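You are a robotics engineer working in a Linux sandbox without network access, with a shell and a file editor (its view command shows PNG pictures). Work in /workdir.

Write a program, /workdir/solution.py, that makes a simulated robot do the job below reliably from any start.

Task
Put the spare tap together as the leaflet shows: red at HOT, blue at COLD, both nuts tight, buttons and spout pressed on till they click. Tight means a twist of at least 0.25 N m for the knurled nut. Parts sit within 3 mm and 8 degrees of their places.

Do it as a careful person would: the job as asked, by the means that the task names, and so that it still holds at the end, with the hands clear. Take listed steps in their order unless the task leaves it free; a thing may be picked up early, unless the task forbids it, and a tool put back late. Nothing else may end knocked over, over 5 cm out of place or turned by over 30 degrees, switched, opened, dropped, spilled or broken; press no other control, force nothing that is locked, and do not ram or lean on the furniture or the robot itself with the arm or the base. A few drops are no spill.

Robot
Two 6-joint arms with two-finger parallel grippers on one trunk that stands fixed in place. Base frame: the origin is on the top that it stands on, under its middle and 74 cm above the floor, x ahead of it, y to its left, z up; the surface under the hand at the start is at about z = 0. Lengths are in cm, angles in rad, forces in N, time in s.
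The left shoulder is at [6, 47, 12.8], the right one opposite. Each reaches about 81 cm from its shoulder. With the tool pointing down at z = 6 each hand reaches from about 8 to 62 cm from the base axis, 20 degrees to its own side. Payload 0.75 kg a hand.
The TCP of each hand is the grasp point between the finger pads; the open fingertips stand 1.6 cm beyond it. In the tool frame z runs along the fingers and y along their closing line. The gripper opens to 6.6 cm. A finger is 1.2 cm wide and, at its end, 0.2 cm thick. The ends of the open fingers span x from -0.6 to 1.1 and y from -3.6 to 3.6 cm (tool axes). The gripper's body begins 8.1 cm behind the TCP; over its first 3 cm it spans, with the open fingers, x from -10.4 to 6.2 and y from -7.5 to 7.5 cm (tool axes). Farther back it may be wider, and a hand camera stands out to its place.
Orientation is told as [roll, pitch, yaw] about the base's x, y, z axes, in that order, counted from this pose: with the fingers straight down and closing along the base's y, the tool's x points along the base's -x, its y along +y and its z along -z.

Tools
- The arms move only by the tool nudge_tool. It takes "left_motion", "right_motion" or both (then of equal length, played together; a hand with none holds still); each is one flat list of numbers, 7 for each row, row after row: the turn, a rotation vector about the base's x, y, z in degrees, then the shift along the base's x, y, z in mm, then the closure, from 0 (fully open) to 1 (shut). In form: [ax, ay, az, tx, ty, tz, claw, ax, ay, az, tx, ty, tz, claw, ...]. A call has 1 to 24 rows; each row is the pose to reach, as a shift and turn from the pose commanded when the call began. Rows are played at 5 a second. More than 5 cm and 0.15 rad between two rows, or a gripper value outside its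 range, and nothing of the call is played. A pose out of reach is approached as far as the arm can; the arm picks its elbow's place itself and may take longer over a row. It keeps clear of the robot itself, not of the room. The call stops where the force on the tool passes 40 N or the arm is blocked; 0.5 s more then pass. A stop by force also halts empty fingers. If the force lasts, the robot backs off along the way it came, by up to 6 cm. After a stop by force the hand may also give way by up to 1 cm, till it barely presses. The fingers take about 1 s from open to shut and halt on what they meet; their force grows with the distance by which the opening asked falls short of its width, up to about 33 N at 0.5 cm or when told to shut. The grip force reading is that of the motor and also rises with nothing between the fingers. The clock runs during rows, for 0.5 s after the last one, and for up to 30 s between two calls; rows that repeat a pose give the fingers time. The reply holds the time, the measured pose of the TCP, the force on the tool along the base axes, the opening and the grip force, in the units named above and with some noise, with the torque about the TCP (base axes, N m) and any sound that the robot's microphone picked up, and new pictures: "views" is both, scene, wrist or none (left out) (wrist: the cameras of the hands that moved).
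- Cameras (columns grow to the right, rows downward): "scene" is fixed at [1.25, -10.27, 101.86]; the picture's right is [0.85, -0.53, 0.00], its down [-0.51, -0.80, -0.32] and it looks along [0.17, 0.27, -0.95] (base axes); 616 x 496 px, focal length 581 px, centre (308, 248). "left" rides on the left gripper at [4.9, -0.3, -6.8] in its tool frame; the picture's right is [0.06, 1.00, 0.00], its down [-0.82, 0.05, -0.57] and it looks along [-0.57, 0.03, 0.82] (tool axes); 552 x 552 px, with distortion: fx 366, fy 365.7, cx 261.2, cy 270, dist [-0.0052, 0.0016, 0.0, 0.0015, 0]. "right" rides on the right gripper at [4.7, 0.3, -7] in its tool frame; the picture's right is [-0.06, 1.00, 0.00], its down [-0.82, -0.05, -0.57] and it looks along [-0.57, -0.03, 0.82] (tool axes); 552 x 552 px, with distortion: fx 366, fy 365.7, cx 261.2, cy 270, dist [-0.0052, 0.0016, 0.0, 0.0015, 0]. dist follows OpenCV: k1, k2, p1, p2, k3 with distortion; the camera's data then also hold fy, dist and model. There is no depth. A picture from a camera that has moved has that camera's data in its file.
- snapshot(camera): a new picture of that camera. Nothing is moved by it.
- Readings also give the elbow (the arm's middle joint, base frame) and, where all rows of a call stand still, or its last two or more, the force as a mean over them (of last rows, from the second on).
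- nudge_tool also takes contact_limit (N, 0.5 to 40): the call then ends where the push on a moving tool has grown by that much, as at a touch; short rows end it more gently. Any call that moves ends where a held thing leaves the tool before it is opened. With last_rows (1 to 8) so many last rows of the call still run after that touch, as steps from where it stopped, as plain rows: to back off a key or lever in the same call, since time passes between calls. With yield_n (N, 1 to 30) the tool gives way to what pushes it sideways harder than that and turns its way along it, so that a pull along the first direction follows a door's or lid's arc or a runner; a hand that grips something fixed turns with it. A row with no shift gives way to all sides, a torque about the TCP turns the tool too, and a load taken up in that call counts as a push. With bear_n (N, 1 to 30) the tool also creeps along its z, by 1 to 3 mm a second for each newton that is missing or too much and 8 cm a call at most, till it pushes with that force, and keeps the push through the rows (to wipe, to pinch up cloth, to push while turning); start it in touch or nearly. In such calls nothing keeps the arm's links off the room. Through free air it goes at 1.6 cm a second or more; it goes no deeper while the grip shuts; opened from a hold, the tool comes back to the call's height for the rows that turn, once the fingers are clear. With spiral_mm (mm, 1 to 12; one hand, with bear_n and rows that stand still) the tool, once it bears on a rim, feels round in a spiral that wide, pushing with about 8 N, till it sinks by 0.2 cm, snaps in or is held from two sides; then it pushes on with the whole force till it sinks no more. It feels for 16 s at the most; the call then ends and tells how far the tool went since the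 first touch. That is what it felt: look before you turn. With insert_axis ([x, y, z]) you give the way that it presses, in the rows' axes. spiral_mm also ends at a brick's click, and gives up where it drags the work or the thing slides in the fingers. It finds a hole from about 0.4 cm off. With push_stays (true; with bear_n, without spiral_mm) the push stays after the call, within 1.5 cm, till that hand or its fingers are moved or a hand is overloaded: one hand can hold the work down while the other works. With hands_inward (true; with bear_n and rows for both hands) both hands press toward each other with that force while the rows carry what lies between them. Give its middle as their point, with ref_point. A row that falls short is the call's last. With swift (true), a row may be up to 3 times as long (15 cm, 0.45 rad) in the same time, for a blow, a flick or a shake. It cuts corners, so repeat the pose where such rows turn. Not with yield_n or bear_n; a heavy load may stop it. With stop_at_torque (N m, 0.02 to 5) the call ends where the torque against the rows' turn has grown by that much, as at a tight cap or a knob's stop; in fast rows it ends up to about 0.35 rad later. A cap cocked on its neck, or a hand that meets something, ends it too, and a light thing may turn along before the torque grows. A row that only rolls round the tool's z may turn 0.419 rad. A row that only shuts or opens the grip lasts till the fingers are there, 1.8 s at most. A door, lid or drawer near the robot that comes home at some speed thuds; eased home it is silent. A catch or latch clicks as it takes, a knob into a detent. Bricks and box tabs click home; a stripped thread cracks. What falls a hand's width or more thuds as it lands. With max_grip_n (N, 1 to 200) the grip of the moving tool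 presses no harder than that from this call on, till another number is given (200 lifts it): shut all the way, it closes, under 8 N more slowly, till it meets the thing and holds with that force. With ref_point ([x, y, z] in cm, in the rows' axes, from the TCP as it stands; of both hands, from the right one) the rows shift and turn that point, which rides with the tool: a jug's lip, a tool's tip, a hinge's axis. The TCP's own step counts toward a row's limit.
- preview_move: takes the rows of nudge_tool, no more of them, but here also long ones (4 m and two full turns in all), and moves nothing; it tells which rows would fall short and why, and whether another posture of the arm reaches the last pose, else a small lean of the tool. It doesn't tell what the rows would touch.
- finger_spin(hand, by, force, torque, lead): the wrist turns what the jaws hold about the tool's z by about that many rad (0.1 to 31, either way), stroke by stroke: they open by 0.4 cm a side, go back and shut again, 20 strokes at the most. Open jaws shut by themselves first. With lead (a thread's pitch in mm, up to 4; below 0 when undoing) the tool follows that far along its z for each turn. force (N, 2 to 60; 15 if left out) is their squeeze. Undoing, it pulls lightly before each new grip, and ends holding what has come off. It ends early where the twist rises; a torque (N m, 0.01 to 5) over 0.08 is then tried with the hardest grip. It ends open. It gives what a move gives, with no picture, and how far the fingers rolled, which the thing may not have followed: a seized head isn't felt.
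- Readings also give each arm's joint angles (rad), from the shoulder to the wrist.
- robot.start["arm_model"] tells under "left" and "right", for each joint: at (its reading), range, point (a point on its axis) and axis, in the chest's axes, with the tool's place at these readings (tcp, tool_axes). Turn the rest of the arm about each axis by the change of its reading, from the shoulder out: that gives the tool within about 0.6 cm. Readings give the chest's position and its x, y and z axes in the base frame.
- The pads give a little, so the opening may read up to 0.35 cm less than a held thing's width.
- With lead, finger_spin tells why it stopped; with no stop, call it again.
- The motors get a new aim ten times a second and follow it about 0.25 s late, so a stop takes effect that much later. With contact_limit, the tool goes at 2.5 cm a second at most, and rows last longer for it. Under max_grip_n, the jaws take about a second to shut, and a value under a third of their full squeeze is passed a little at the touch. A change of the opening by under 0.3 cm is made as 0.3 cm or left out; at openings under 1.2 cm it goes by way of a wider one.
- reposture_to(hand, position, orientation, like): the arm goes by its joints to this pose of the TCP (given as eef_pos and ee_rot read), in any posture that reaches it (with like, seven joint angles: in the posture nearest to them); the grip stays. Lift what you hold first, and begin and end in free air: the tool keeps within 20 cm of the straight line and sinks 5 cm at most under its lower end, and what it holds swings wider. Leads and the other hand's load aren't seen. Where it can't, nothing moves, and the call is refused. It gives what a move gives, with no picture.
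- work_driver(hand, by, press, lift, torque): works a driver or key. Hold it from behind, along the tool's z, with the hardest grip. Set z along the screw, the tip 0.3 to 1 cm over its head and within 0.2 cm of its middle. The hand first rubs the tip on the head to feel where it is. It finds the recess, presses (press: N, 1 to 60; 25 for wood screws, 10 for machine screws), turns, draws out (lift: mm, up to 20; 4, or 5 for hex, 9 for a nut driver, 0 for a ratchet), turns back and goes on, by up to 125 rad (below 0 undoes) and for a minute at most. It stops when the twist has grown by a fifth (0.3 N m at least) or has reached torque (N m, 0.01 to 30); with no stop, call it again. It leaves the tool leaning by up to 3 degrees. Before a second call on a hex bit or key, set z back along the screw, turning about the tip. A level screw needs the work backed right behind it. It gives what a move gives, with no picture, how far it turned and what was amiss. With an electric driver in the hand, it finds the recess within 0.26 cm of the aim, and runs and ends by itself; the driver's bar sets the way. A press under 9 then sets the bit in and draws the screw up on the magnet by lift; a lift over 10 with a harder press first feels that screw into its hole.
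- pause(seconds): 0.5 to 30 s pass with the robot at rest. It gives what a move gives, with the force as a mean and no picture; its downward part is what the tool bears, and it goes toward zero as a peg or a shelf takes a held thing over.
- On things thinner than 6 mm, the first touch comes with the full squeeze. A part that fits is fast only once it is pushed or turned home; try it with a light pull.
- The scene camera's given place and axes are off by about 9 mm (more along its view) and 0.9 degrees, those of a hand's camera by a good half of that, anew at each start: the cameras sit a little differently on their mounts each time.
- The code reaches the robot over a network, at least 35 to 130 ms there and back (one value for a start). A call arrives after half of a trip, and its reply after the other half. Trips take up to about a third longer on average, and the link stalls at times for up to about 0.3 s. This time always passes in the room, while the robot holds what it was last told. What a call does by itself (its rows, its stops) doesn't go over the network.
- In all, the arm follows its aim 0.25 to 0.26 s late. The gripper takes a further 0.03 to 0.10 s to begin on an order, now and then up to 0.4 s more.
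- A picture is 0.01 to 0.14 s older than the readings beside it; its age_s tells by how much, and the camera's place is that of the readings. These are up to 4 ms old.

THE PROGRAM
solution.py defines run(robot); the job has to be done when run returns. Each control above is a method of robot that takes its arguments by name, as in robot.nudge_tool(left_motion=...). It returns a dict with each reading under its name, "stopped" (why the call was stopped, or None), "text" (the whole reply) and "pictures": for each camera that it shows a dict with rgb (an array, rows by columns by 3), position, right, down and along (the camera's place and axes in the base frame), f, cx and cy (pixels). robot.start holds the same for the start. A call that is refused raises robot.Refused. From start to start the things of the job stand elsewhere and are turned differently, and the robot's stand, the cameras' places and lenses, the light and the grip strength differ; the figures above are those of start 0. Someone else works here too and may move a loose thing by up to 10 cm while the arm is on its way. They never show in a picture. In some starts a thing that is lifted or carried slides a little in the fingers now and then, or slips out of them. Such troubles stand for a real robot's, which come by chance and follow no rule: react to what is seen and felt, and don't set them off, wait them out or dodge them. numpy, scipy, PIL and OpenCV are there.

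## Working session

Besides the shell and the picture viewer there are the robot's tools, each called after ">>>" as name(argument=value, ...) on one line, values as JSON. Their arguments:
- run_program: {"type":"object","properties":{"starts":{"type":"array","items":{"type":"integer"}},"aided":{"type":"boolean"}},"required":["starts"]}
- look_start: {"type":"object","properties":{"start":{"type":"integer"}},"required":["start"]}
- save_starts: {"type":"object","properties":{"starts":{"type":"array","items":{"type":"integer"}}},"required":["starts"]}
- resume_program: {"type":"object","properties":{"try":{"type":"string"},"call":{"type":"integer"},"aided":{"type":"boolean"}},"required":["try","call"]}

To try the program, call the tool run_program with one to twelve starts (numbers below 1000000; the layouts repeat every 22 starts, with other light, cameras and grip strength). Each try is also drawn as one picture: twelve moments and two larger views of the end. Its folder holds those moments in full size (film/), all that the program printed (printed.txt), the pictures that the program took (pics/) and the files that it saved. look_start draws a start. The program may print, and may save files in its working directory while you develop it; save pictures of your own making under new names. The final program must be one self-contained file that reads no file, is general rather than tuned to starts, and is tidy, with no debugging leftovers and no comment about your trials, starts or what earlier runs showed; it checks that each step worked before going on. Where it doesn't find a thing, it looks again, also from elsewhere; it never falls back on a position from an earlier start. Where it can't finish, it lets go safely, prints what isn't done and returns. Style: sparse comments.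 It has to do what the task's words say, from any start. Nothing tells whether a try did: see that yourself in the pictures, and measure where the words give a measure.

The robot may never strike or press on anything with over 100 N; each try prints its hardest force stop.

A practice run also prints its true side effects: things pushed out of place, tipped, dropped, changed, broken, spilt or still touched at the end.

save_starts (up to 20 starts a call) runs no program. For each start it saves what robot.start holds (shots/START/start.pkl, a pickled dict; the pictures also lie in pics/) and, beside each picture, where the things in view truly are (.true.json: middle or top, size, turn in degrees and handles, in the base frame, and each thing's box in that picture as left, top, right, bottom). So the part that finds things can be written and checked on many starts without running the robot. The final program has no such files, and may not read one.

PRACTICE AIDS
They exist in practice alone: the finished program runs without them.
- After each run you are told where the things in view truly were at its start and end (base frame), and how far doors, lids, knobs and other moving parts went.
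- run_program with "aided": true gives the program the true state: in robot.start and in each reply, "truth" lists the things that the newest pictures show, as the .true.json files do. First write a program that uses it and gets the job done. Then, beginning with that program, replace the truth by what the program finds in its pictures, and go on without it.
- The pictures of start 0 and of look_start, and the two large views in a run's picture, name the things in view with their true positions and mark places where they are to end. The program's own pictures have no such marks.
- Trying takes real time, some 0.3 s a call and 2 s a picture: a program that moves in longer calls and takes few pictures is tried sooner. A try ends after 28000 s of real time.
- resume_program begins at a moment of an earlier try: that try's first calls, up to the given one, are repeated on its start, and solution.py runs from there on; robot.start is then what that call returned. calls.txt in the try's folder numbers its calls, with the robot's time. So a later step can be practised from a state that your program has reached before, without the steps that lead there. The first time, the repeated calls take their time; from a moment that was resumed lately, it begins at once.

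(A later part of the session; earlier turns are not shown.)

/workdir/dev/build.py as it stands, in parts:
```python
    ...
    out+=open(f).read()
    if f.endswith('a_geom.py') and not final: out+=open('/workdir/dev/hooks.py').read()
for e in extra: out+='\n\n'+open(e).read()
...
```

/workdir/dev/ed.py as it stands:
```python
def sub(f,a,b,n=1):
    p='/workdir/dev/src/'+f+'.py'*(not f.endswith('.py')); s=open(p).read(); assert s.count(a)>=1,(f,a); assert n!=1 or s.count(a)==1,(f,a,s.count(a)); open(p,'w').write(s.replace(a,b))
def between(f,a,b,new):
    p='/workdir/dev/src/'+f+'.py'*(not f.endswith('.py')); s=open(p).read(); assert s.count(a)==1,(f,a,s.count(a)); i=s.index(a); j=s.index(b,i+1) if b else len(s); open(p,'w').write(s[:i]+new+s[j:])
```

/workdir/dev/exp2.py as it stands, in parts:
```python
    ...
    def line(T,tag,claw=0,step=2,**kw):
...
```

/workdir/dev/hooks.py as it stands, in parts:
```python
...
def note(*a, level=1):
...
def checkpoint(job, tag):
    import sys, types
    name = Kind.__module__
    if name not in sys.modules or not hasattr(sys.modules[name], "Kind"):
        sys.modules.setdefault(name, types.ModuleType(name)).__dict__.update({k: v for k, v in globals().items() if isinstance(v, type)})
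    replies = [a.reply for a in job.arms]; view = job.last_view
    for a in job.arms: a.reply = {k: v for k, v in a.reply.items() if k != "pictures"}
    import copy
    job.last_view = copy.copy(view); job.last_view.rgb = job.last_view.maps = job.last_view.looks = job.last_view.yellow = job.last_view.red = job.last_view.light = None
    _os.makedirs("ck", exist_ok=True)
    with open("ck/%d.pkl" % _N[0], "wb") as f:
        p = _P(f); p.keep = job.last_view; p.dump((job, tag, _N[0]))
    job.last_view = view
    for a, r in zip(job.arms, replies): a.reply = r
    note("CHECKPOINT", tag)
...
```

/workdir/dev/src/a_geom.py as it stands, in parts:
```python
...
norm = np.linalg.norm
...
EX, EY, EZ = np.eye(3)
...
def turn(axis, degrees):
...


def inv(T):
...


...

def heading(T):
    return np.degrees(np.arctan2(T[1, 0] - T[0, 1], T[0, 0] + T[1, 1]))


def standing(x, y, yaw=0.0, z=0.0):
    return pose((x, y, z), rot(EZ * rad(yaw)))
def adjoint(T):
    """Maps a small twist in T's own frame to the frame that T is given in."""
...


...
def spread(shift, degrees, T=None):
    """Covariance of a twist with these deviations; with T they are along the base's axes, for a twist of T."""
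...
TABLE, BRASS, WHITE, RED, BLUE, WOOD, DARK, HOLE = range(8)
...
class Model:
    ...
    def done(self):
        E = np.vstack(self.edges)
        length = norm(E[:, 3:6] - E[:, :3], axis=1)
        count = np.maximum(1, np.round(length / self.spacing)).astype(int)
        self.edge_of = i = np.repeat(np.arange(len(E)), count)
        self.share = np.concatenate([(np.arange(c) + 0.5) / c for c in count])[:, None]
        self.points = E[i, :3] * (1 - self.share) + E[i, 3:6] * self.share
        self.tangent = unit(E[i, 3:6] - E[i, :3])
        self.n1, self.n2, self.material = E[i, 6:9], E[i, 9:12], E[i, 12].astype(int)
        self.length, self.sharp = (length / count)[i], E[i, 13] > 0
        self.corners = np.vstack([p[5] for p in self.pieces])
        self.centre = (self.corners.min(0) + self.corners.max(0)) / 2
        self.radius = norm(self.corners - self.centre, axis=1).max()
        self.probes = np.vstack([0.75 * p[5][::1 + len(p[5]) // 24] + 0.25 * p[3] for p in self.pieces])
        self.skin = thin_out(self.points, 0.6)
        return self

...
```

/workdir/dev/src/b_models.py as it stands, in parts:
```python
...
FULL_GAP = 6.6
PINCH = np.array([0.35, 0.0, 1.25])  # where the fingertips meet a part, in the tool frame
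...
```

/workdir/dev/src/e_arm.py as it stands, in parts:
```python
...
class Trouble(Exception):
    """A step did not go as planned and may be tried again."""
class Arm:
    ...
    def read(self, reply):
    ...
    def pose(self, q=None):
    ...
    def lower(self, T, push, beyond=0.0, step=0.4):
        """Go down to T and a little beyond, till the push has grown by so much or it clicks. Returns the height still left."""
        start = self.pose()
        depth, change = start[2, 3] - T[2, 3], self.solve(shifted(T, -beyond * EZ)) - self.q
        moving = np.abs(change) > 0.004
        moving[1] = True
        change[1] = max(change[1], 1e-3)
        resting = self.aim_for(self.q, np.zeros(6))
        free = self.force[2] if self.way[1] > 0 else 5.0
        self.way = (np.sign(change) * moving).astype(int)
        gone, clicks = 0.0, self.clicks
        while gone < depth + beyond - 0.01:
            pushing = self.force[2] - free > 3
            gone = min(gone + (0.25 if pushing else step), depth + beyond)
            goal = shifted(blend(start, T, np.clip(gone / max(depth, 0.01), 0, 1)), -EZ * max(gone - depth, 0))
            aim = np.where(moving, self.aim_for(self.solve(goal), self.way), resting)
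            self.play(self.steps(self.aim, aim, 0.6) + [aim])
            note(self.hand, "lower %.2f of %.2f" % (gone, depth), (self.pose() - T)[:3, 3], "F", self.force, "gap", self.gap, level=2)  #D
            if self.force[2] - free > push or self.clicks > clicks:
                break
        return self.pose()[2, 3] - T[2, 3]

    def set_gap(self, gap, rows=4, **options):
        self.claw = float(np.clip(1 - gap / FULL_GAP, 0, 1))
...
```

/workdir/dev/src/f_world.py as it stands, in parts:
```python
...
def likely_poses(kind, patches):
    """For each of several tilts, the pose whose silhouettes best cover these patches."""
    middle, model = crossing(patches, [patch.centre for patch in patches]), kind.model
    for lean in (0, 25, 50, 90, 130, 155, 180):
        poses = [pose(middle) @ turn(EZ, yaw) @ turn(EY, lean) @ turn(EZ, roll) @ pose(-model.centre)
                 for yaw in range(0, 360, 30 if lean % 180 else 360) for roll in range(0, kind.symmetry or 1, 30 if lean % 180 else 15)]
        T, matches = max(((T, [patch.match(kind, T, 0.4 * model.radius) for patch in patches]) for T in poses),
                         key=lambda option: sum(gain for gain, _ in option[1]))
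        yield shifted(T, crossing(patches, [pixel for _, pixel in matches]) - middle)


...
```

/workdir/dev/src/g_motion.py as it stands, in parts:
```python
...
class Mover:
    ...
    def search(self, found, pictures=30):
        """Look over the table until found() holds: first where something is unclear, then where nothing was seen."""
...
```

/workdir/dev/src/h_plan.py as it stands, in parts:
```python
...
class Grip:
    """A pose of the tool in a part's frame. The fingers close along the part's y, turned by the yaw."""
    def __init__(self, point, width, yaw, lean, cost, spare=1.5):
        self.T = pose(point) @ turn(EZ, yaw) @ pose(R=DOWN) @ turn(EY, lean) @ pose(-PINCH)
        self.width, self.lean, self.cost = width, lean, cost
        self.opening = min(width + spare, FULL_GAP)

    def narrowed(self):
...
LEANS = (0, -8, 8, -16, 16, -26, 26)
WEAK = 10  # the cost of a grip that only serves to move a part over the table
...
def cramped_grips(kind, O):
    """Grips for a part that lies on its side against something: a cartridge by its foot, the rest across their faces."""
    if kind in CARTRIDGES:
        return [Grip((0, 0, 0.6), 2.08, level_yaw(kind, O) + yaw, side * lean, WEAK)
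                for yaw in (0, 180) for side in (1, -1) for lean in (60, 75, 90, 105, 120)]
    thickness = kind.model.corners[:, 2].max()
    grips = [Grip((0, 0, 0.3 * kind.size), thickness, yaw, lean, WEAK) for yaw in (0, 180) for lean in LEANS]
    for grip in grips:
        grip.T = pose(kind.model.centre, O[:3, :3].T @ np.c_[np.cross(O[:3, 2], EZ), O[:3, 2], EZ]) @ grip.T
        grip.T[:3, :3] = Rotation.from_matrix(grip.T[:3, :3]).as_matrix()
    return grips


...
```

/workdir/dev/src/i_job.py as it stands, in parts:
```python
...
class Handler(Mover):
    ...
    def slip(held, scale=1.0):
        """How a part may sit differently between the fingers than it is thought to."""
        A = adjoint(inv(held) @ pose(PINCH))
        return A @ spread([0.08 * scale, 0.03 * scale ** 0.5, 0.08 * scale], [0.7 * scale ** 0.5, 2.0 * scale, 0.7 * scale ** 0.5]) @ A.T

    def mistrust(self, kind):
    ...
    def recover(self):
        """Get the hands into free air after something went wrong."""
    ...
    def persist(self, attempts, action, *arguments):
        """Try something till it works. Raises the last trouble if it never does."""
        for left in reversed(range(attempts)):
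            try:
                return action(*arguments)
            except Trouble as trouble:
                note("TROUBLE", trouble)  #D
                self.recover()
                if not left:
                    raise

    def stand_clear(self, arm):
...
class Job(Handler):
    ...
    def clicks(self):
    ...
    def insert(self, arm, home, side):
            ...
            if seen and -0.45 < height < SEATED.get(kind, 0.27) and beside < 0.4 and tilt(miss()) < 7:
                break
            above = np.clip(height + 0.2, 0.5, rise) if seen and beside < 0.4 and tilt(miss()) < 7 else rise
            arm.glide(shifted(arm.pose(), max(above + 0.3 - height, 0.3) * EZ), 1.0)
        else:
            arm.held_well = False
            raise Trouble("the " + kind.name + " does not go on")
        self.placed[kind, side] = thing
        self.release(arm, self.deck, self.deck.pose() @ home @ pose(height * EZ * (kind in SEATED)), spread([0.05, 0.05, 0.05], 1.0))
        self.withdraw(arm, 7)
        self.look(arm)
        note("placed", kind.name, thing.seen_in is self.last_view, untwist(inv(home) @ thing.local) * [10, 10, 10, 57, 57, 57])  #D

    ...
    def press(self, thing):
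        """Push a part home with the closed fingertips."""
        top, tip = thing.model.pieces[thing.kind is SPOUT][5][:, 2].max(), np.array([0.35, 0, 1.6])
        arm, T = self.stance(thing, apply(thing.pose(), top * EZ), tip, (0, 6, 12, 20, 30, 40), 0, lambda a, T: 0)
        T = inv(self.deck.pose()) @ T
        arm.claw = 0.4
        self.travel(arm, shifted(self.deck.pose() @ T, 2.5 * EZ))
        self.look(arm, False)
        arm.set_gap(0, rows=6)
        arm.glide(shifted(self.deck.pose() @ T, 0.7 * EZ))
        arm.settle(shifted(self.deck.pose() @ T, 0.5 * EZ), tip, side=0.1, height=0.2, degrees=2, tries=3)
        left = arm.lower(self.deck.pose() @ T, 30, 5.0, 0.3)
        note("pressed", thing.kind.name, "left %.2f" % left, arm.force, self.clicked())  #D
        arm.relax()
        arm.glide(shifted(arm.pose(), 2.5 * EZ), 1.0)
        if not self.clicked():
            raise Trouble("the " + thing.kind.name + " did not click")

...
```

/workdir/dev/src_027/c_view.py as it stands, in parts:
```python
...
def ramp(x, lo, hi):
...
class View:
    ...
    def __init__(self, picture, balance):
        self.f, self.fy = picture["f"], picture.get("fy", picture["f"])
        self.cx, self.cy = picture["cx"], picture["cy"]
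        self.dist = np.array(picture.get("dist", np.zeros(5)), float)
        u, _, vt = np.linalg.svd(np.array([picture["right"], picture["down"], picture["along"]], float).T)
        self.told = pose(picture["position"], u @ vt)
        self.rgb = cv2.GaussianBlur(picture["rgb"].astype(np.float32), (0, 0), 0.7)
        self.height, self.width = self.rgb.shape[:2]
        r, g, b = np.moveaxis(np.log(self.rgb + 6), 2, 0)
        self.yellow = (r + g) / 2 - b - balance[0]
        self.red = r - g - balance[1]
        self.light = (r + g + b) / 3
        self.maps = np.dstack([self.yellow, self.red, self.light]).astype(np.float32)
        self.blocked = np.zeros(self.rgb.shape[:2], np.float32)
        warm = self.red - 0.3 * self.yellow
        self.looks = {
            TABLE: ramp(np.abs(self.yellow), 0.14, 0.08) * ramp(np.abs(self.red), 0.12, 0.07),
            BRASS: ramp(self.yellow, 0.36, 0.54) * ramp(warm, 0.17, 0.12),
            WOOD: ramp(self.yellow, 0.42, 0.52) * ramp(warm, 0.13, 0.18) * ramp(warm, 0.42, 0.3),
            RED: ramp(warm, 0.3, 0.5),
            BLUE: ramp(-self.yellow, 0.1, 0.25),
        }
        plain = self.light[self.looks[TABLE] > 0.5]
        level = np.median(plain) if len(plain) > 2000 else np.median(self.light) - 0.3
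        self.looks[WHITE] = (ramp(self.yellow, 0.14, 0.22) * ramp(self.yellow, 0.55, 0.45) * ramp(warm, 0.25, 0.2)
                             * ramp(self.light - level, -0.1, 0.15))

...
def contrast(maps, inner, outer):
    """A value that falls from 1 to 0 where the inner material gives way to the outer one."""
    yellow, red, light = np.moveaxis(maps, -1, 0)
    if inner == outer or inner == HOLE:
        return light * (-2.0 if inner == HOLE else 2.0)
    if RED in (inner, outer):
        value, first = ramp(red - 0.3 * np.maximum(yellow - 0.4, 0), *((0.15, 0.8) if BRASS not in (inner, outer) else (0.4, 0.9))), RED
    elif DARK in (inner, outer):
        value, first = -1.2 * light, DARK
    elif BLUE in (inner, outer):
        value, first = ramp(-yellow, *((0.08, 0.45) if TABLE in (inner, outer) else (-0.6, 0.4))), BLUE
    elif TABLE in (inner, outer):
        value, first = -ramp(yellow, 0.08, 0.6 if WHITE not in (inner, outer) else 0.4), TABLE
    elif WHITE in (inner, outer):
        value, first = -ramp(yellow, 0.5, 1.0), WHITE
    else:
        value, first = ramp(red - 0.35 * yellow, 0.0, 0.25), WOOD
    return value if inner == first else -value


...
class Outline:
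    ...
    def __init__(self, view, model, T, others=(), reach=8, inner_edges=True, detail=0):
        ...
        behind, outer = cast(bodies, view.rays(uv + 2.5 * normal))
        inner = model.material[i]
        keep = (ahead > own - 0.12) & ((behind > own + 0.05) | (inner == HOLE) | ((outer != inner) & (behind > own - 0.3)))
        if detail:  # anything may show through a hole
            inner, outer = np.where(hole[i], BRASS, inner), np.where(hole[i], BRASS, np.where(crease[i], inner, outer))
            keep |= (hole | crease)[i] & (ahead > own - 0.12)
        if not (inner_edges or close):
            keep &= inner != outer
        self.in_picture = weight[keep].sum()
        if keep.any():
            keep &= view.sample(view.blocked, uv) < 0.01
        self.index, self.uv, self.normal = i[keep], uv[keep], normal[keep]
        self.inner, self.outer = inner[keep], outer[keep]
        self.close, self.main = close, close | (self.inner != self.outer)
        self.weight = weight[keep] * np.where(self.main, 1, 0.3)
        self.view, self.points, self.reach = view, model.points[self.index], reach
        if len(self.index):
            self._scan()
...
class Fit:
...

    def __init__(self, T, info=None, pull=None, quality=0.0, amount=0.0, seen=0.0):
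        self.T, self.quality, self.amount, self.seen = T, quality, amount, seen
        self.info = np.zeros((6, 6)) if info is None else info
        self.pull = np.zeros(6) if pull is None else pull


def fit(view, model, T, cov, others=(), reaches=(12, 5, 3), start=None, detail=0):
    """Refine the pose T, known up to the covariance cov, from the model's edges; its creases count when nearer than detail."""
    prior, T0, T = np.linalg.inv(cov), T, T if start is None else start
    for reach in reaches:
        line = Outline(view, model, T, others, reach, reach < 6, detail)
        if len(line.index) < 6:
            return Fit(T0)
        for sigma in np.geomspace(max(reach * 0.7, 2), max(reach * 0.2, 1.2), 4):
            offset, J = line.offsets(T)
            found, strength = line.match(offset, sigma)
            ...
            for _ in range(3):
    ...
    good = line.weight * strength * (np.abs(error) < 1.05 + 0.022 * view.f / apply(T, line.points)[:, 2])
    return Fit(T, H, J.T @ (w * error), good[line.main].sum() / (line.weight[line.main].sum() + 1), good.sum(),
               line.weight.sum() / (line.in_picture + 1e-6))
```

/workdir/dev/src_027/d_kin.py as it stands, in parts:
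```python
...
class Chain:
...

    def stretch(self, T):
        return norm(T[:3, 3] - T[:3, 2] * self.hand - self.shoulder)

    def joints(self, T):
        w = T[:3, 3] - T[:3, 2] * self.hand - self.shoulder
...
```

```bash
cd /workdir; cat > /tmp/e.py <<'E'
exec(open('/workdir/dev/ed.py').read())
sub('a_geom','''def heading(T):
    return np.degrees(np.arctan2(T[1, 0] - T[0, 1], T[0, 0] + T[1, 1]))


''','')
open('/workdir/dev/hooks.py','a').write('''def heading(T):
    return np.degrees(np.arctan2(T[1, 0] - T[0, 1], T[0, 0] + T[1, 1]))
''')
sub('a_geom','''        self.edge_of = i = np.repeat(np.arange(len(E)), count)
        self.share = np.concatenate([(np.arange(c) + 0.5) / c for c in count])[:, None]
        self.points = E[i, :3] * (1 - self.share) + E[i, 3:6] * self.share
''','''        i = np.repeat(np.arange(len(E)), count)
        share = np.concatenate([(np.arange(c) + 0.5) / c for c in count])[:, None]
        self.points = E[i, :3] * (1 - share) + E[i, 3:6] * share
''')
sub('d_kin','''    def stretch(self, T):
        return norm(T[:3, 3] - T[:3, 2] * self.hand - self.shoulder)

''','')
sub('c_view','''        self.in_picture = weight[keep].sum()
''','')
sub('c_view','''quality=0.0, amount=0.0, seen=0.0):
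        self.T, self.quality, self.amount, self.seen = T, quality, amount, seen''','''quality=0.0, amount=0.0):
        self.T, self.quality, self.amount = T, quality, amount''')
sub('c_view',''', good.sum(),
               line.weight.sum() / (line.in_picture + 1e-6))''',', good.sum())')
sub('c_view','''        value, first = ramp(red - 0.3 * np.maximum(yellow - 0.4, 0), *((0.15, 0.8) if BRASS not in (inner, outer) else (0.4, 0.9))), RED
''','''        span = (0.4, 0.9) if BRASS in (inner, outer) else (0.15, 0.8)
        value, first = ramp(red - 0.3 * np.maximum(yellow - 0.4, 0), *span), RED
''')
sub('c_view','''        self.yellow = (r + g) / 2 - b - balance[0]
        self.red = r - g - balance[1]
        self.light = (r + g + b) / 3
        self.maps = np.dstack([self.yellow, self.red, self.light]).astype(np.float32)
''','''        yellow, red, light = (r + g) / 2 - b - balance[0], r - g - balance[1], (r + g + b) / 3
        self.maps = np.dstack([yellow, red, light]).astype(np.float32)
''')
s=open('/workdir/dev/src/c_view.py').read()
for w in ('yellow','red','light'): s=s.replace('self.'+w+')',w+')').replace('self.'+w+',',w+',').replace('self.'+w+' ',w+' ').replace('self.'+w+'[',w+'[').replace('self.'+w+'\n',w+'\n')
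open('/workdir/dev/src/c_view.py','w').write(s)
sub('h_plan','''        self.width, self.lean, self.cost = width, lean, cost
        self.opening = min(width + spare, FULL_GAP)
''','''        self.width, self.opening, self.cost = width, min(width + spare, FULL_GAP), cost
        self.lean = lean  #D
''')
sub('h_plan','''    thickness = kind.model.corners[:, 2].max()
    grips = [Grip((0, 0, 0.3 * kind.size), thickness, yaw, lean, WEAK) for yaw in (0, 180) for lean in LEANS]
    for grip in grips:
        grip.T = pose(kind.model.centre, O[:3, :3].T @ np.c_[np.cross(O[:3, 2], EZ), O[:3, 2], EZ]) @ grip.T
        grip.T[:3, :3] = Rotation.from_matrix(grip.T[:3, :3]).as_matrix()
    return grips
''','''    on_edge = pose(kind.model.centre) @ turn(EZ, np.degrees(np.arctan2(O[2, 1], O[2, 0])) - 90) @ turn(EX, -90)
    grips = [Grip((0, 0, 0.3 * kind.size), 2 * kind.model.centre[2], yaw, lean, WEAK) for yaw in (0, 180) for lean in LEANS]
    for grip in grips:
        grip.T = on_edge @ grip.T
    return grips
''')
sub('f_world','''        poses = [pose(middle) @ turn(EZ, yaw) @ turn(EY, lean) @ turn(EZ, roll) @ pose(-model.centre)
                 for yaw in range(0, 360, 30 if lean % 180 else 360) for roll in range(0, kind.symmetry or 1, 30 if lean % 180 else 15)]
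''','''        yaw_step, roll_step = (30, 30) if lean % 180 else (360, 15)
        poses = [pose(middle) @ turn(EZ, yaw) @ turn(EY, lean) @ turn(EZ, roll) @ pose(-model.centre)
                 for yaw in range(0, 360, yaw_step) for roll in range(0, kind.symmetry or 1, roll_step)]
''')
sub('i_job','''        A = adjoint(inv(held) @ pose(PINCH))
        return A @ spread([0.08 * scale, 0.03 * scale ** 0.5, 0.08 * scale], [0.7 * scale ** 0.5, 2.0 * scale, 0.7 * scale ** 0.5]) @ A.T
''','''        A, root = adjoint(inv(held) @ pose(PINCH)), np.sqrt(scale)
        return A @ spread([0.08 * scale, 0.03 * root, 0.08 * scale], [0.7 * root, 2.0 * scale, 0.7 * root]) @ A.T
''')
sub('i_job',"spread([0.05, 0.05, 0.05], 1.0))","spread(0.05, 1.0))")
sub('i_job','''        left = arm.lower(self.deck.pose() @ T, 30, 5.0, 0.3)
        note("pressed", thing.kind.name, "left %.2f" % left, arm.force''','''        arm.lower(self.deck.pose() @ T, 30, 5.0, 0.3)
        note("pressed", thing.kind.name, "left %.2f" % (arm.pose() - self.deck.pose() @ T)[2, 3], arm.force''')
sub('e_arm',''' or it clicks. Returns the height still left."""''',''' or it clicks."""''')
sub('e_arm','''                break
        return self.pose()[2, 3] - T[2, 3]
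''','''                break
''')
sub('i_job','''            except Trouble as trouble:
                note("TROUBLE", trouble)  #D
                self.recover()
                if not left:
                    raise
''','''            except (Trouble, ValueError, IndexError, cv2.error) as trouble:  # an odd picture can upset the numerics
                note("TROUBLE", trouble, "" if isinstance(trouble, Trouble) else "EXC " + __import__("traceback").format_exc())  #D
                self.recover()
                if not left:
                    raise Trouble(trouble)
''')
E
python /tmp/e.py; sed -i 's/job.last_view.rgb = job.last_view.maps = job.last_view.looks = job.last_view.yellow = job.last_view.red = job.last_view.light = None/job.last_view.rgb = job.last_view.maps = job.last_view.looks = None/' dev/hooks.py; grep -n "\.yellow\|\.red\b\|\.light\b" dev/src/*.py; sed -n 20,46p dev/src/c_view.py; python dev/build.py; python dev/t39.py; cat dev/mk.sh
```

```text
    """A picture with its lens, and maps of how much each pixel looks like each material."""

    def __init__(self, picture, balance):
        self.f, self.fy = picture["f"], picture.get("fy", picture["f"])
        self.cx, self.cy = picture["cx"], picture["cy"]
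        self.dist = np.array(picture.get("dist", np.zeros(5)), float)
        u, _, vt = np.linalg.svd(np.array([picture["right"], picture["down"], picture["along"]], float).T)
        self.told = pose(picture["position"], u @ vt)
        self.rgb = cv2.GaussianBlur(picture["rgb"].astype(np.float32), (0, 0), 0.7)
        self.height, self.width = self.rgb.shape[:2]
        r, g, b = np.moveaxis(np.log(self.rgb + 6), 2, 0)
        yellow, red, light = (r + g) / 2 - b - balance[0], r - g - balance[1], (r + g + b) / 3
        self.maps = np.dstack([yellow, red, light]).astype(np.float32)
        self.blocked = np.zeros(self.rgb.shape[:2], np.float32)
        warm = red - 0.3 * yellow
        self.looks = {
            TABLE: ramp(np.abs(yellow), 0.14, 0.08) * ramp(np.abs(red), 0.12, 0.07),
            BRASS: ramp(yellow, 0.36, 0.54) * ramp(warm, 0.17, 0.12),
            WOOD: ramp(yellow, 0.42, 0.52) * ramp(warm, 0.13, 0.18) * ramp(warm, 0.42, 0.3),
            RED: ramp(warm, 0.3, 0.5),
            BLUE: ramp(-yellow, 0.1, 0.25),
        }
        plain = light[self.looks[TABLE] > 0.5]
        level = np.median(plain) if len(plain) > 2000 else np.median(light) - 0.3
        self.looks[WHITE] = (ramp(yellow, 0.14, 0.22) * ramp(yellow, 0.55, 0.45) * ramp(warm, 0.25, 0.2)
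                             * ramp(light - level, -0.1, 0.15))

2417 lines
[25.39 -1.58  0.79] 99.62371675506053
None 0
None 0
[24.35 -4.24  0.98] 90.01168476196713
None 0
('right', 26, np.float64(1.17), np.float64(2.67), 90) 22
#!/bin/bash
for l in "$@"; do (timeout 550 python /workdir/dev/mock.py $l 2>&1 | tail -8) & if (( ++i % 2 == 0 )); then wait; fi; done; wait
for l in "$@"; do echo "== $l"; grep -v '^~' /tmp/mock$l/log.txt | grep -E "${PAT:-plan|TROUBLE|GAVE|twists|pressed|remove}" | cut -c1-170; done
```

>>> run_program(starts=[108,109,110,111,112,113,114,115,116,117,118,119])

```text
start 108: the program ran to its end; ended at 1093 s after 710 calls; force stops 0; side effects: none; picture: runs/034_start108/film.png
truly, at the start (base frame, cm): red cartridge middle [32.1, -8.1, 3.2], turned 61.0 degrees; valve cover middle [50.1, 0.3, 1.7], turned 179.0 degrees; square handle middle [28.2, 30.4, 1.1], turned -85.0 degrees; blue cartridge middle [12.4, -4.8, 3.2], turned -115.0 degrees; valve cover middle [65.0, 43.7, 1.7], turned -115.0 degrees; square handle middle [30.0, 53.0, 1.1], turned 161.0 degrees; spout flange middle [13.5, 7.4, 0.7], turned 31.0 degrees; knurled nut middle [23.3, 4.6, 0.8], turned 103.0 degrees; red button middle [22.5, 35.3, 0.6], turned -154.0 degrees; knurled nut middle [23.6, -12.5, 0.8], turned -59.0 degrees; tap spout middle [36.3, -22.6, 2.1], turned 116.0 degrees; cartridge stand middle [26.5, 17.0, 0.7], turned -90.0 degrees; spout stand middle [42.7, -17.0, 1.7], turned -90.0 degrees; leaflet middle [65.4, 10.6, 13.3], turned -90.0 degrees
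truly, at the end (base frame, cm): valve cover middle [40.1, 19.9, 5.7], turned -180.0 degrees; square handle middle [40.1, 20.0, 8.8], turned -89.0 degrees; valve cover middle [40.1, 0.0, 5.7], turned -180.0 degrees; square handle middle [40.0, -0.1, 8.8], turned -90.0 degrees; spout flange middle [40.1, 9.9, 4.7], turned 0.0 degrees; red button middle [40.0, 20.0, 10.6], turned -176.0 degrees; blue button middle [40.0, 0.0, 10.6], turned 63.0 degrees; tap spout middle [35.0, 10.0, 10.8], turned -90.0 degrees; cartridge stand middle [26.5, 17.0, 0.7], turned -90.0 degrees

start 109: the program ran to its end; ended at 1071 s after 673 calls; force stops 0; side effects: none; picture: runs/034_start109/film.png
truly, at the start (base frame, cm): red cartridge middle [35.7, 4.2, 3.2], turned -70.0 degrees; valve cover middle [46.6, 39.7, 1.7], turned -60.0 degrees; square handle middle [13.8, 21.3, 1.1], turned 8.0 degrees; blue cartridge middle [17.5, 35.6, 3.2], turned 27.0 degrees; valve cover middle [36.5, 36.7, 1.7], turned 18.0 degrees; square handle middle [32.6, 22.3, 1.1], turned -48.0 degrees; spout flange middle [16.3, -34.3, 0.7], turned -65.0 degrees; knurled nut middle [18.4, -11.1, 0.8], turned 170.0 degrees; red button middle [26.0, 19.4, 0.6], turned 172.0 degrees; knurled nut middle [35.8, -20.3, 0.8], turned 36.0 degrees; blue button middle [24.0, 28.5, 0.6], turned -69.0 degrees; tap spout middle [38.3, -36.1, 2.7], turned -62.0 degrees; spout stand middle [31.3, -31.7, 1.7], turned -63.0 degrees; cartridge stand middle [16.5, 7.0, 0.7], turned -90.0 degrees; leaflet middle [54.2, 7.0, 13.3], turned -89.0 degrees
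truly, at the end (base frame, cm): valve cover middle [30.0, -10.1, 5.7], turned -90.0 degrees; square handle middle [30.0, -10.0, 8.8], turned -180.0 degrees; valve cover middle [30.0, 10.1, 5.7], turned -90.0 degrees; square handle middle [30.0, 10.0, 8.8], turned -90.0 degrees; spout flange middle [30.0, 0.1, 4.7], turned 90.0 degrees; red button middle [30.0, 10.0, 10.6], turned 16.0 degrees; blue button middle [30.0, -10.0, 10.6], turned 79.0 degrees; tap spout middle [25.0, 0.0, 10.8], turned -90.0 degrees; spout stand middle [31.3, -31.7, 1.7], turned -63.0 degrees

start 110: the program ran to its end; ended at 1284 s after 791 calls; force stops 0; side effects: none; picture: runs/034_start110/film.png
truly, at the start (base frame, cm): red cartridge middle [14.0, 32.8, 3.2], turned 42.0 degrees; valve cover middle [42.9, 20.9, 1.7], turned -93.0 degrees; square handle middle [16.1, 22.0, 1.1], turned 5.0 degrees; blue cartridge middle [42.9, 29.1, 3.2], turned -32.0 degrees; valve cover middle [51.2, 46.7, 1.7], turned -111.0 degrees; square handle middle [34.9, 36.5, 1.1], turned 139.0 degrees; spout flange middle [16.3, -5.7, 0.7], turned 72.0 degrees; knurled nut middle [13.0, 2.6, 0.8], turned 42.0 degrees; red button middle [37.5, 26.3, 0.6], turned 94.0 degrees; knurled nut middle [26.0, -9.1, 0.8], turned 59.0 degrees; blue button middle [22.5, 32.9, 0.6], turned 128.0 degrees; tap spout middle [38.2, -7.6, 4.3], turned 172.0 degrees; cartridge stand middle [21.5, 12.0, 0.7], turned -90.0 degrees; spout stand middle [37.8, -22.0, 1.7], turned -90.0 degrees; leaflet middle [59.6, 13.2, 13.3], turned -93.0 degrees
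truly, at the end (base frame, cm): valve cover middle [34.9, 14.9, 5.7], turned -90.0 degrees; square handle middle [35.0, 15.0, 8.8], turned 0.0 degrees; valve cover middle [35.1, -5.0, 5.7], turned 90.0 degrees; square handle middle [35.1, -5.1, 8.8], turned -90.0 degrees; spout flange middle [34.9, 5.0, 4.7], turned 90.0 degrees; red button middle [35.0, 15.0, 10.6], turned 122.0 degrees; blue button middle [35.0, -5.0, 10.6], turned -116.0 degrees; tap spout middle [30.0, 5.0, 10.8], turned -90.0 degrees; spout stand middle [37.8, -22.0, 1.7], turned -90.0 degrees

start 111: the program ran to its end; ended at 1208 s after 779 calls; force stops 0; side effects: none; picture: runs/034_start111/film.png
truly, at the start (base frame, cm): red cartridge middle [49.4, 12.2, 3.2], turned 125.0 degrees; valve cover middle [15.5, 31.5, 1.7], turned -107.0 degrees; square handle middle [53.1, 34.6, 1.1], turned 20.0 degrees; blue cartridge middle [48.5, -3.5, 3.2], turned 124.0 degrees; valve cover middle [16.2, 4.0, 1.7], turned 23.0 degrees; square handle middle [44.3, 36.1, 1.1], turned -97.0 degrees; spout flange middle [10.6, -19.1, 0.7], turned -123.0 degrees; knurled nut middle [28.2, -3.7, 0.8], turned -101.0 degrees; red button middle [26.3, 23.4, 0.6], turned -173.0 degrees; knurled nut middle [27.3, -15.0, 0.8], turned -103.0 degrees; blue button middle [20.5, 15.8, 0.6], turned -53.0 degrees; tap spout middle [51.1, -27.2, 3.0], turned -135.0 degrees; cartridge stand middle [26.5, 7.0, 0.7], turned -90.0 degrees; spout stand middle [42.9, -32.6, 1.7], turned -70.0 degrees; leaflet middle [65.6, 5.6, 13.3], turned -88.0 degrees
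truly, at the end (base frame, cm): valve cover middle [39.9, -9.9, 5.7], turned -90.0 degrees; square handle middle [40.0, -10.0, 8.8], turned 0.0 degrees; valve cover middle [40.0, 10.0, 5.7], turned 0.0 degrees; square handle middle [40.0, 10.0, 8.8], turned 179.0 degrees; spout flange middle [40.0, 0.0, 4.7], turned 90.0 degrees; red button middle [40.0, 10.0, 10.6], turned -178.0 degrees; blue button middle [40.0, -10.0, 10.6], turned 5.0 degrees; tap spout middle [35.0, 0.0, 10.8], turned -90.0 degrees; spout stand middle [42.9, -32.6, 1.7], turned -70.0 degrees

start 112: the program ran to its end; ended at 1200 s after 807 calls; force stops 0; side effects: none; picture: runs/034_start112/film.png
truly, at the start (base frame, cm): red cartridge middle [25.4, -24.2, 3.2], turned -1.0 degrees; valve cover middle [11.8, 5.3, 1.7], turned 149.0 degrees; square handle middle [14.8, -11.3, 1.1], turned -115.0 degrees; blue cartridge middle [17.4, -2.1, 3.2], turned -158.0 degrees; valve cover middle [49.8, 24.1, 1.7], turned -41.0 degrees; square handle middle [32.3, 13.8, 1.1], turned 90.0 degrees; spout flange middle [14.7, -27.1, 0.7], turned -102.0 degrees; knurled nut middle [34.0, -10.3, 0.8], turned -174.0 degrees; red button middle [28.6, 6.8, 0.6], turned 118.0 degrees; knurled nut middle [25.5, -15.3, 0.8], turned -85.0 degrees; blue button middle [27.4, 23.8, 0.6], turned 107.0 degrees; tap spout middle [30.7, -45.8, 2.6], turned -102.0 degrees; spout stand middle [35.5, -37.4, 1.7], turned -87.0 degrees; leaflet middle [58.6, -17.2, 13.3], turned -84.0 degrees
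truly, at the end (base frame, cm): valve cover middle [40.1, -20.1, 5.7], turned 90.0 degrees; square handle middle [40.0, -20.0, 8.8], turned 180.0 degrees; valve cover middle [40.1, -0.1, 5.7], turned -90.0 degrees; square handle middle [40.0, -0.1, 8.8], turned -90.0 degrees; spout flange middle [40.0, -9.9, 4.7], turned -180.0 degrees; red button middle [40.0, 0.0, 10.6], turned 119.0 degrees; blue button middle [40.0, -20.0, 10.6], turned 145.0 degrees; tap spout middle [35.0, -10.0, 10.8], turned -90.0 degrees; spout stand middle [35.5, -37.4, 1.7], turned -87.0 degrees

start 113: the program ran to its end; ended at 1806 s after 1086 calls; force stops 0; side effects: none; picture: runs/034_start113/film.png
truly, at the start (base frame, cm): red cartridge middle [48.5, -7.0, 3.2], turned -67.0 degrees; valve cover middle [34.4, 22.0, 1.7], turned -40.0 degrees; square handle middle [53.0, 35.1, 1.1], turned 1.0 degrees; blue cartridge middle [9.8, 20.8, 3.2], turned -94.0 degrees; valve cover middle [49.1, 12.1, 1.7], turned 112.0 degrees; square handle middle [21.4, 31.8, 1.1], turned 36.0 degrees; spout flange middle [28.7, -3.5, 0.7], turned 156.0 degrees; knurled nut middle [17.8, 6.3, 0.8], turned -100.0 degrees; red button middle [16.8, 12.6, 0.6], turned -177.0 degrees; knurled nut middle [17.5, -15.8, 0.8], turned -99.0 degrees; blue button middle [35.7, 31.8, 0.6], turned 173.0 degrees; tap spout middle [23.8, -34.7, 2.1], turned 72.0 degrees; cartridge stand middle [26.5, 7.0, 0.7], turned -90.0 degrees; spout stand middle [28.5, -26.3, 1.7], turned -66.0 degrees; leaflet middle [65.5, 2.1, 13.3], turned -88.0 degrees
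truly, at the end (base frame, cm): valve cover middle [40.0, -9.9, 5.7], turned -90.0 degrees; square handle middle [39.9, 10.0, 8.8], turned -90.0 degrees; valve cover middle [40.0, 10.0, 5.7], turned 0.0 degrees; square handle middle [40.0, -9.9, 8.8], turned 1.0 degrees; spout flange middle [40.1, 0.1, 4.7], turned -180.0 degrees; red button middle [40.0, 10.0, 10.6], turned -151.0 degrees; blue button middle [40.1, -10.0, 10.6], turned 20.0 degrees; tap spout middle [35.0, 0.0, 10.8], turned -90.0 degrees; spout stand middle [29.0, -26.0, 1.7], turned -67.0 degrees

start 114: the program ran to its end; ended at 1117 s after 725 calls; force stops 0; side effects: none; picture: runs/034_start114/film.png
truly, at the start (base frame, cm): red cartridge middle [27.6, 3.3, 3.2], turned -70.0 degrees; valve cover middle [42.4, -3.1, 1.7], turned -90.0 degrees; square handle middle [29.7, 29.6, 1.1], turned 101.0 degrees; blue cartridge middle [19.6, -7.1, 3.2], turned -122.0 degrees; valve cover middle [42.3, 21.4, 1.7], turned -168.0 degrees; square handle middle [8.2, 24.4, 1.1], turned 29.0 degrees; spout flange middle [11.7, -17.9, 0.7], turned 169.0 degrees; knurled nut middle [11.3, -3.3, 0.8], turned 15.0 degrees; red button middle [16.1, 21.2, 0.6], turned -54.0 degrees; knurled nut middle [20.5, -13.3, 0.8], turned -173.0 degrees; blue button middle [21.6, 17.3, 0.6], turned 47.0 degrees; tap spout middle [29.1, -29.0, 2.1], turned 59.0 degrees; spout stand middle [37.7, -27.0, 1.7], turned -90.0 degrees; cartridge stand middle [21.5, 7.0, 0.7], turned -90.0 degrees; leaflet middle [60.0, -0.5, 13.3], turned -94.0 degrees
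truly, at the end (base frame, cm): valve cover middle [35.1, -10.0, 5.7], turned 180.0 degrees; square handle middle [35.0, 9.9, 8.8], turned 90.0 degrees; valve cover middle [34.9, 10.0, 5.7], turned -180.0 degrees; square handle middle [35.0, -9.9, 8.8], turned -180.0 degrees; spout flange middle [35.0, 0.0, 4.7], turned 180.0 degrees; red button middle [35.0, 9.9, 10.6], turned -65.0 degrees; blue button middle [35.0, -10.0, 10.6], turned -40.0 degrees; tap spout middle [30.0, 0.0, 10.8], turned -90.0 degrees; spout stand middle [37.7, -27.0, 1.7], turned -90.0 degrees

start 115: the program ran to its end; ended at 1145 s after 744 calls; force stops 0; side effects: none; picture: runs/034_start115/film.png
truly, at the start (base frame, cm): red cartridge middle [42.6, 10.1, 3.2], turned 49.0 degrees; valve cover middle [27.6, 30.6, 1.7], turned 95.0 degrees; square handle middle [21.8, 43.4, 1.1], turned 2.0 degrees; blue cartridge middle [28.8, 5.9, 3.2], turned 22.0 degrees; valve cover middle [38.6, 25.1, 1.7], turned 145.0 degrees; square handle middle [41.9, 38.7, 1.1], turned 75.0 degrees; spout flange middle [21.4, -19.8, 0.7], turned -130.0 degrees; knurled nut middle [12.3, 13.7, 0.8], turned -142.0 degrees; red button middle [18.8, 21.8, 0.6], turned 6.0 degrees; knurled nut middle [21.8, -8.8, 0.8], turned 133.0 degrees; blue button middle [13.9, 21.0, 0.6], turned 102.0 degrees; tap spout middle [27.8, -34.7, 2.1], turned 91.0 degrees; spout stand middle [37.8, -22.0, 1.7], turned -90.0 degrees; cartridge stand middle [21.5, 12.0, 0.7], turned -90.0 degrees; leaflet middle [60.4, 6.1, 13.3], turned -87.0 degrees
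truly, at the end (base frame, cm): valve cover middle [35.0, -5.0, 5.7], turned -180.0 degrees; square handle middle [35.0, -5.0, 8.8], turned 90.0 degrees; valve cover middle [35.0, 15.0, 5.7], turned 90.0 degrees; square handle middle [35.0, 15.0, 8.8], turned 0.0 degrees; spout flange middle [35.1, 5.1, 4.7], turned 90.0 degrees; red button middle [35.0, 14.9, 10.6], turned 9.0 degrees; blue button middle [35.0, -5.0, 10.6], turned 36.0 degrees; tap spout middle [30.0, 5.0, 10.8], turned -90.0 degrees; spout stand middle [37.8, -22.0, 1.7], turned -90.0 degrees

start 116: the program ran to its end; ended at 1049 s after 695 calls; force stops 0; side effects: none; picture: runs/034_start116/film.png
truly, at the start (base frame, cm): red cartridge middle [23.1, -11.5, 3.2], turned -98.0 degrees; valve cover middle [34.7, 31.4, 1.7], turned 1.0 degrees; square handle middle [20.9, 27.9, 1.1], turned -109.0 degrees; blue cartridge middle [41.3, 16.2, 3.2], turned -97.0 degrees; valve cover middle [31.4, 41.5, 1.7], turned 63.0 degrees; square handle middle [47.2, 38.7, 1.1], turned 0.0 degrees; spout flange middle [10.3, -17.7, 0.7], turned 72.0 degrees; knurled nut middle [11.5, 5.5, 0.8], turned -146.0 degrees; red button middle [5.3, 19.5, 0.6], turned -131.0 degrees; knurled nut middle [23.2, 7.2, 0.8], turned 129.0 degrees; blue button middle [9.8, 25.4, 0.6], turned -102.0 degrees; tap spout middle [25.6, -21.8, 2.1], turned 83.0 degrees; spout stand middle [32.8, -17.0, 1.7], turned -90.0 degrees; leaflet middle [55.3, 10.4, 13.3], turned -93.0 degrees; cartridge stand middle [16.5, 17.0, 0.7], turned -90.0 degrees
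truly, at the end (base frame, cm): valve cover middle [30.0, 19.9, 5.7], turned -90.0 degrees; square handle middle [30.0, 20.0, 8.8], turned -90.0 degrees; valve cover middle [29.9, 0.1, 5.7], turned 0.0 degrees; square handle middle [30.0, 0.0, 8.8], turned 0.0 degrees; spout flange middle [30.0, 10.1, 4.7], turned 0.0 degrees; red button middle [30.0, 20.0, 10.6], turned -61.0 degrees; blue button middle [30.0, 0.0, 10.6], turned -92.0 degrees; tap spout middle [25.0, 10.0, 10.8], turned -90.0 degrees; cartridge stand middle [16.5, 17.0, 0.7], turned -90.0 degrees; spout stand middle [32.8, -17.0, 1.7], turned -90.0 degrees

start 117: the program ran to its end; ended at 1166 s after 759 calls; force stops 0; side effects: none; picture: runs/034_start117/film.png
truly, at the start (base frame, cm): red cartridge middle [23.9, -0.1, 3.2], turned -134.0 degrees; valve cover middle [28.9, 33.5, 1.7], turned 13.0 degrees; square handle middle [16.4, 23.1, 1.1], turned -45.0 degrees; blue cartridge middle [38.3, -3.0, 3.2], turned 95.0 degrees; valve cover middle [27.8, 23.3, 1.7], turned 147.0 degrees; square handle middle [-1.0, 17.6, 1.1], turned -18.0 degrees; spout flange middle [12.5, -28.2, 0.7], turned 173.0 degrees; knurled nut middle [6.7, -8.0, 0.8], turned 68.0 degrees; red button middle [9.2, 6.8, 0.6], turned 95.0 degrees; knurled nut middle [12.7, -15.7, 0.8], turned -131.0 degrees; blue button middle [17.7, 16.4, 0.6], turned 32.0 degrees; tap spout middle [27.6, -35.9, 2.8], turned -78.0 degrees; cartridge stand middle [16.5, 7.0, 0.7], turned -90.0 degrees; leaflet middle [54.1, 1.1, 13.3], turned -85.0 degrees; spout stand middle [28.7, -29.0, 1.7], turned -76.0 degrees
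truly, at the end (base frame, cm): valve cover middle [30.0, -10.0, 5.7], turned 90.0 degrees; square handle middle [30.0, 10.0, 8.8], turned -90.0 degrees; valve cover middle [30.0, 9.9, 5.7], turned 90.0 degrees; square handle middle [30.0, -10.0, 8.8], turned 90.0 degrees; spout flange middle [30.0, 0.0, 4.7], turned -180.0 degrees; red button middle [30.0, 10.0, 10.6], turned 36.0 degrees; blue button middle [30.0, -10.0, 10.6], turned 6.0 degrees; tap spout middle [25.0, 0.0, 10.8], turned -90.0 degrees; spout stand middle [28.7, -29.0, 1.7], turned -76.0 degrees

start 118: the program ran to its end; ended at 1170 s after 737 calls; force stops 0; side effects: none; picture: runs/034_start118/film.png
truly, at the start (base frame, cm): red cartridge middle [45.1, 10.6, 3.2], turned -73.0 degrees; valve cover middle [13.4, -4.2, 1.7], turned -146.0 degrees; square handle middle [12.1, 17.6, 1.1], turned -137.0 degrees; blue cartridge middle [41.2, -0.4, 3.2], turned 17.0 degrees; valve cover middle [36.7, 22.4, 1.7], turned 89.0 degrees; square handle middle [29.6, 24.2, 1.1], turned -171.0 degrees; spout flange middle [21.6, -15.9, 0.7], turned -11.0 degrees; knurled nut middle [15.2, -27.0, 0.8], turned 35.0 degrees; red button middle [18.6, 7.9, 0.6], turned -139.0 degrees; knurled nut middle [24.1, -28.6, 0.8], turned -147.0 degrees; blue button middle [28.7, 9.3, 0.6], turned 144.0 degrees; tap spout middle [38.7, -41.0, 3.1], turned -168.0 degrees; cartridge stand middle [21.5, -3.0, 0.7], turned -90.0 degrees; leaflet middle [58.5, -3.4, 13.3], turned -91.0 degrees; spout stand middle [46.0, -42.5, 1.7], turned -103.0 degrees
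truly, at the end (base frame, cm): red cartridge middle [35.0, 0.0, 7.6], turned 91.0 degrees; valve cover middle [35.0, 0.0, 5.7], turned 0.0 degrees; square handle middle [35.0, -20.0, 8.8], turned -90.0 degrees; valve cover middle [35.1, -19.9, 5.7], turned 90.0 degrees; square handle middle [35.0, 0.0, 8.8], turned 1.0 degrees; spout flange middle [35.0, -9.9, 4.7], turned -90.0 degrees; red button middle [35.0, 0.0, 10.6], turned -78.0 degrees; blue button middle [35.0, -20.0, 10.6], turned 84.0 degrees; tap spout middle [30.0, -10.0, 10.8], turned -90.0 degrees; spout stand middle [46.1, -42.5, 1.7], turned -103.0 degrees

start 119: the program ran to its end; ended at 1550 s after 967 calls; force stops 0; side effects: none; picture: runs/034_start119/film.png
truly, at the start (base frame, cm): red cartridge middle [29.7, -12.3, 3.2], turned 94.0 degrees; valve cover middle [28.4, 27.4, 1.7], turned -113.0 degrees; square handle middle [20.2, 32.5, 1.1], turned 73.0 degrees; blue cartridge middle [51.7, 6.8, 3.2], turned -104.0 degrees; valve cover middle [48.5, 49.4, 1.7], turned 22.0 degrees; square handle middle [33.8, 44.7, 1.1], turned 10.0 degrees; spout flange middle [26.5, -23.4, 0.7], turned -17.0 degrees; knurled nut middle [11.4, 11.2, 0.8], turned -60.0 degrees; red button middle [32.9, 18.8, 0.6], turned -94.0 degrees; knurled nut middle [17.6, -4.4, 0.8], turned 52.0 degrees; blue button middle [20.0, 26.9, 0.6], turned -112.0 degrees; tap spout middle [45.0, -12.3, 2.6], turned 20.0 degrees; cartridge stand middle [26.5, 17.0, 0.7], turned -90.0 degrees; spout stand middle [42.7, -17.0, 1.7], turned -90.0 degrees; leaflet middle [65.4, 21.2, 13.3], turned -91.0 degrees
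truly, at the end (base frame, cm): valve cover middle [40.0, 19.9, 5.7], turned 0.0 degrees; square handle middle [40.0, 20.0, 8.8], turned 91.0 degrees; valve cover middle [40.1, -0.1, 5.7], turned 90.0 degrees; square handle middle [39.9, 0.0, 8.8], turned 0.0 degrees; spout flange middle [40.0, 10.0, 4.7], turned 90.0 degrees; red button middle [40.0, 20.0, 10.6], turned -126.0 degrees; blue button middle [40.0, 0.0, 10.6], turned 94.0 degrees; tap spout middle [35.0, 9.9, 10.8], turned -89.0 degrees; cartridge stand middle [26.5, 17.0, 0.7], turned -90.0 degrees
```

```bash
cd /workdir; cat > dev/sm.py <<'E'
import re,glob,sys
for d in sorted(glob.glob('/workdir/runs/%s*'%sys.argv[1])):
    out=[];n=0;tw=[];step=-1
    for l in open(d+'/log.txt'):
        if l.startswith('~'): continue
        c=l.split()[0] if l.split() else ''
        if 'CHECKPOINT' in l: step=l.split()[-1]
        if ' pick ' in l: n=0
        if ' lowered ' in l: n+=1
        if ' placed ' in l and n>1: out.append('#%s:%s x%d'%(step,c,n))
        if 'TROUBLE' in l: out.append('#%s:%s[%s]'%(step,c,l.split('TROUBLE')[1].strip().replace('the ','')[:60]))
        if 'heard: thud' in l or 'heard: pop' in l or 'crack' in l: out.append('%s %s'%(c,re.search('heard: \w+',l)[0]))
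        if 'stopped in row' in l and 'torque' not in l: out.append('%s{%s}'%(c,re.search(r'\): ([^;]*)',l)[1][:40]))
        if ' twists ' in l:
            v=[float(x) for x in re.findall(r'-?\d+\.\d+',l.split(']')[0])]; tw.append('%.2f'%max(v))
        if ' pressed ' in l: out.append('pr%s'%step+('' if l.strip().endswith('True') else '!'))
    print(d.split('start')[1],'tw',','.join(tw),'|',' '.join(out),'|',open(d+'/printed.txt').read().strip()[:100])
E
python dev/sm.py 034
```

```text
108 tw 0.48,0.46 | #3:230[nut is not where it was] pr11 | 
109 tw 0.50,0.44 | #0:33[red cartridge is not where it was] pr11 | 
110 tw 0.41,0.42 | #7:555 x2 687 heard: thud 687{the held thing left the tool} #11:687[arm was stopped] pr11 | 
111 tw 0.50,0.57 | #0:40[red cartridge is not where it was] pr11 | 
112 tw 0.48,0.42 | #2:116[nut is not where it was] #2:246 x6 pr11 | 
113 tw 0.50,0.44 | #0:54[fingers did not get round red cartridge] #0:173[red cartridge does not go on] #7:752 x2 #9:802[blue button has moved in fingers] 911{the held thing left the tool} #11:911[arm was stopped] #11:986[spout has moved in fingers] #11:1085 x3 | 
114 tw 0.43,0.50 | #5:438 x2 pr11 | 
115 tw 0.49,0.52 | #3:215[nut is not where it was] #5:454 x2 pr9 pr11 | 
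116 tw 0.45,0.51 | pr11 | 
117 tw 0.48,0.47 | #5:474 x2 #6:537 x4 pr11 | 
118 tw 0.47,0.54 | #1:94[fingers did not get round blue cartridge] #10:637[flange is not where it was] pr11 | 
119 tw 0.43,0.46 | #0:133[red cartridge does not go on] #5:472[cover is not where it was] 554{the held thing left the tool} #6:554[arm was stopped] 620{the held thing left the tool} #7:620[arm was stopped] 648{the held thing left the tool} #7:648[arm was stopped] #7:650[handle slipped out] pr11 | /workdir/dev/sm.py:12: SyntaxWarning: invalid escape sequence '\w'
  if 'heard: thud' in l or 'heard: pop' in l or 'crack' in l: out.append('%s %s'%(c,re.search('heard: \w+',l)[0]))
```

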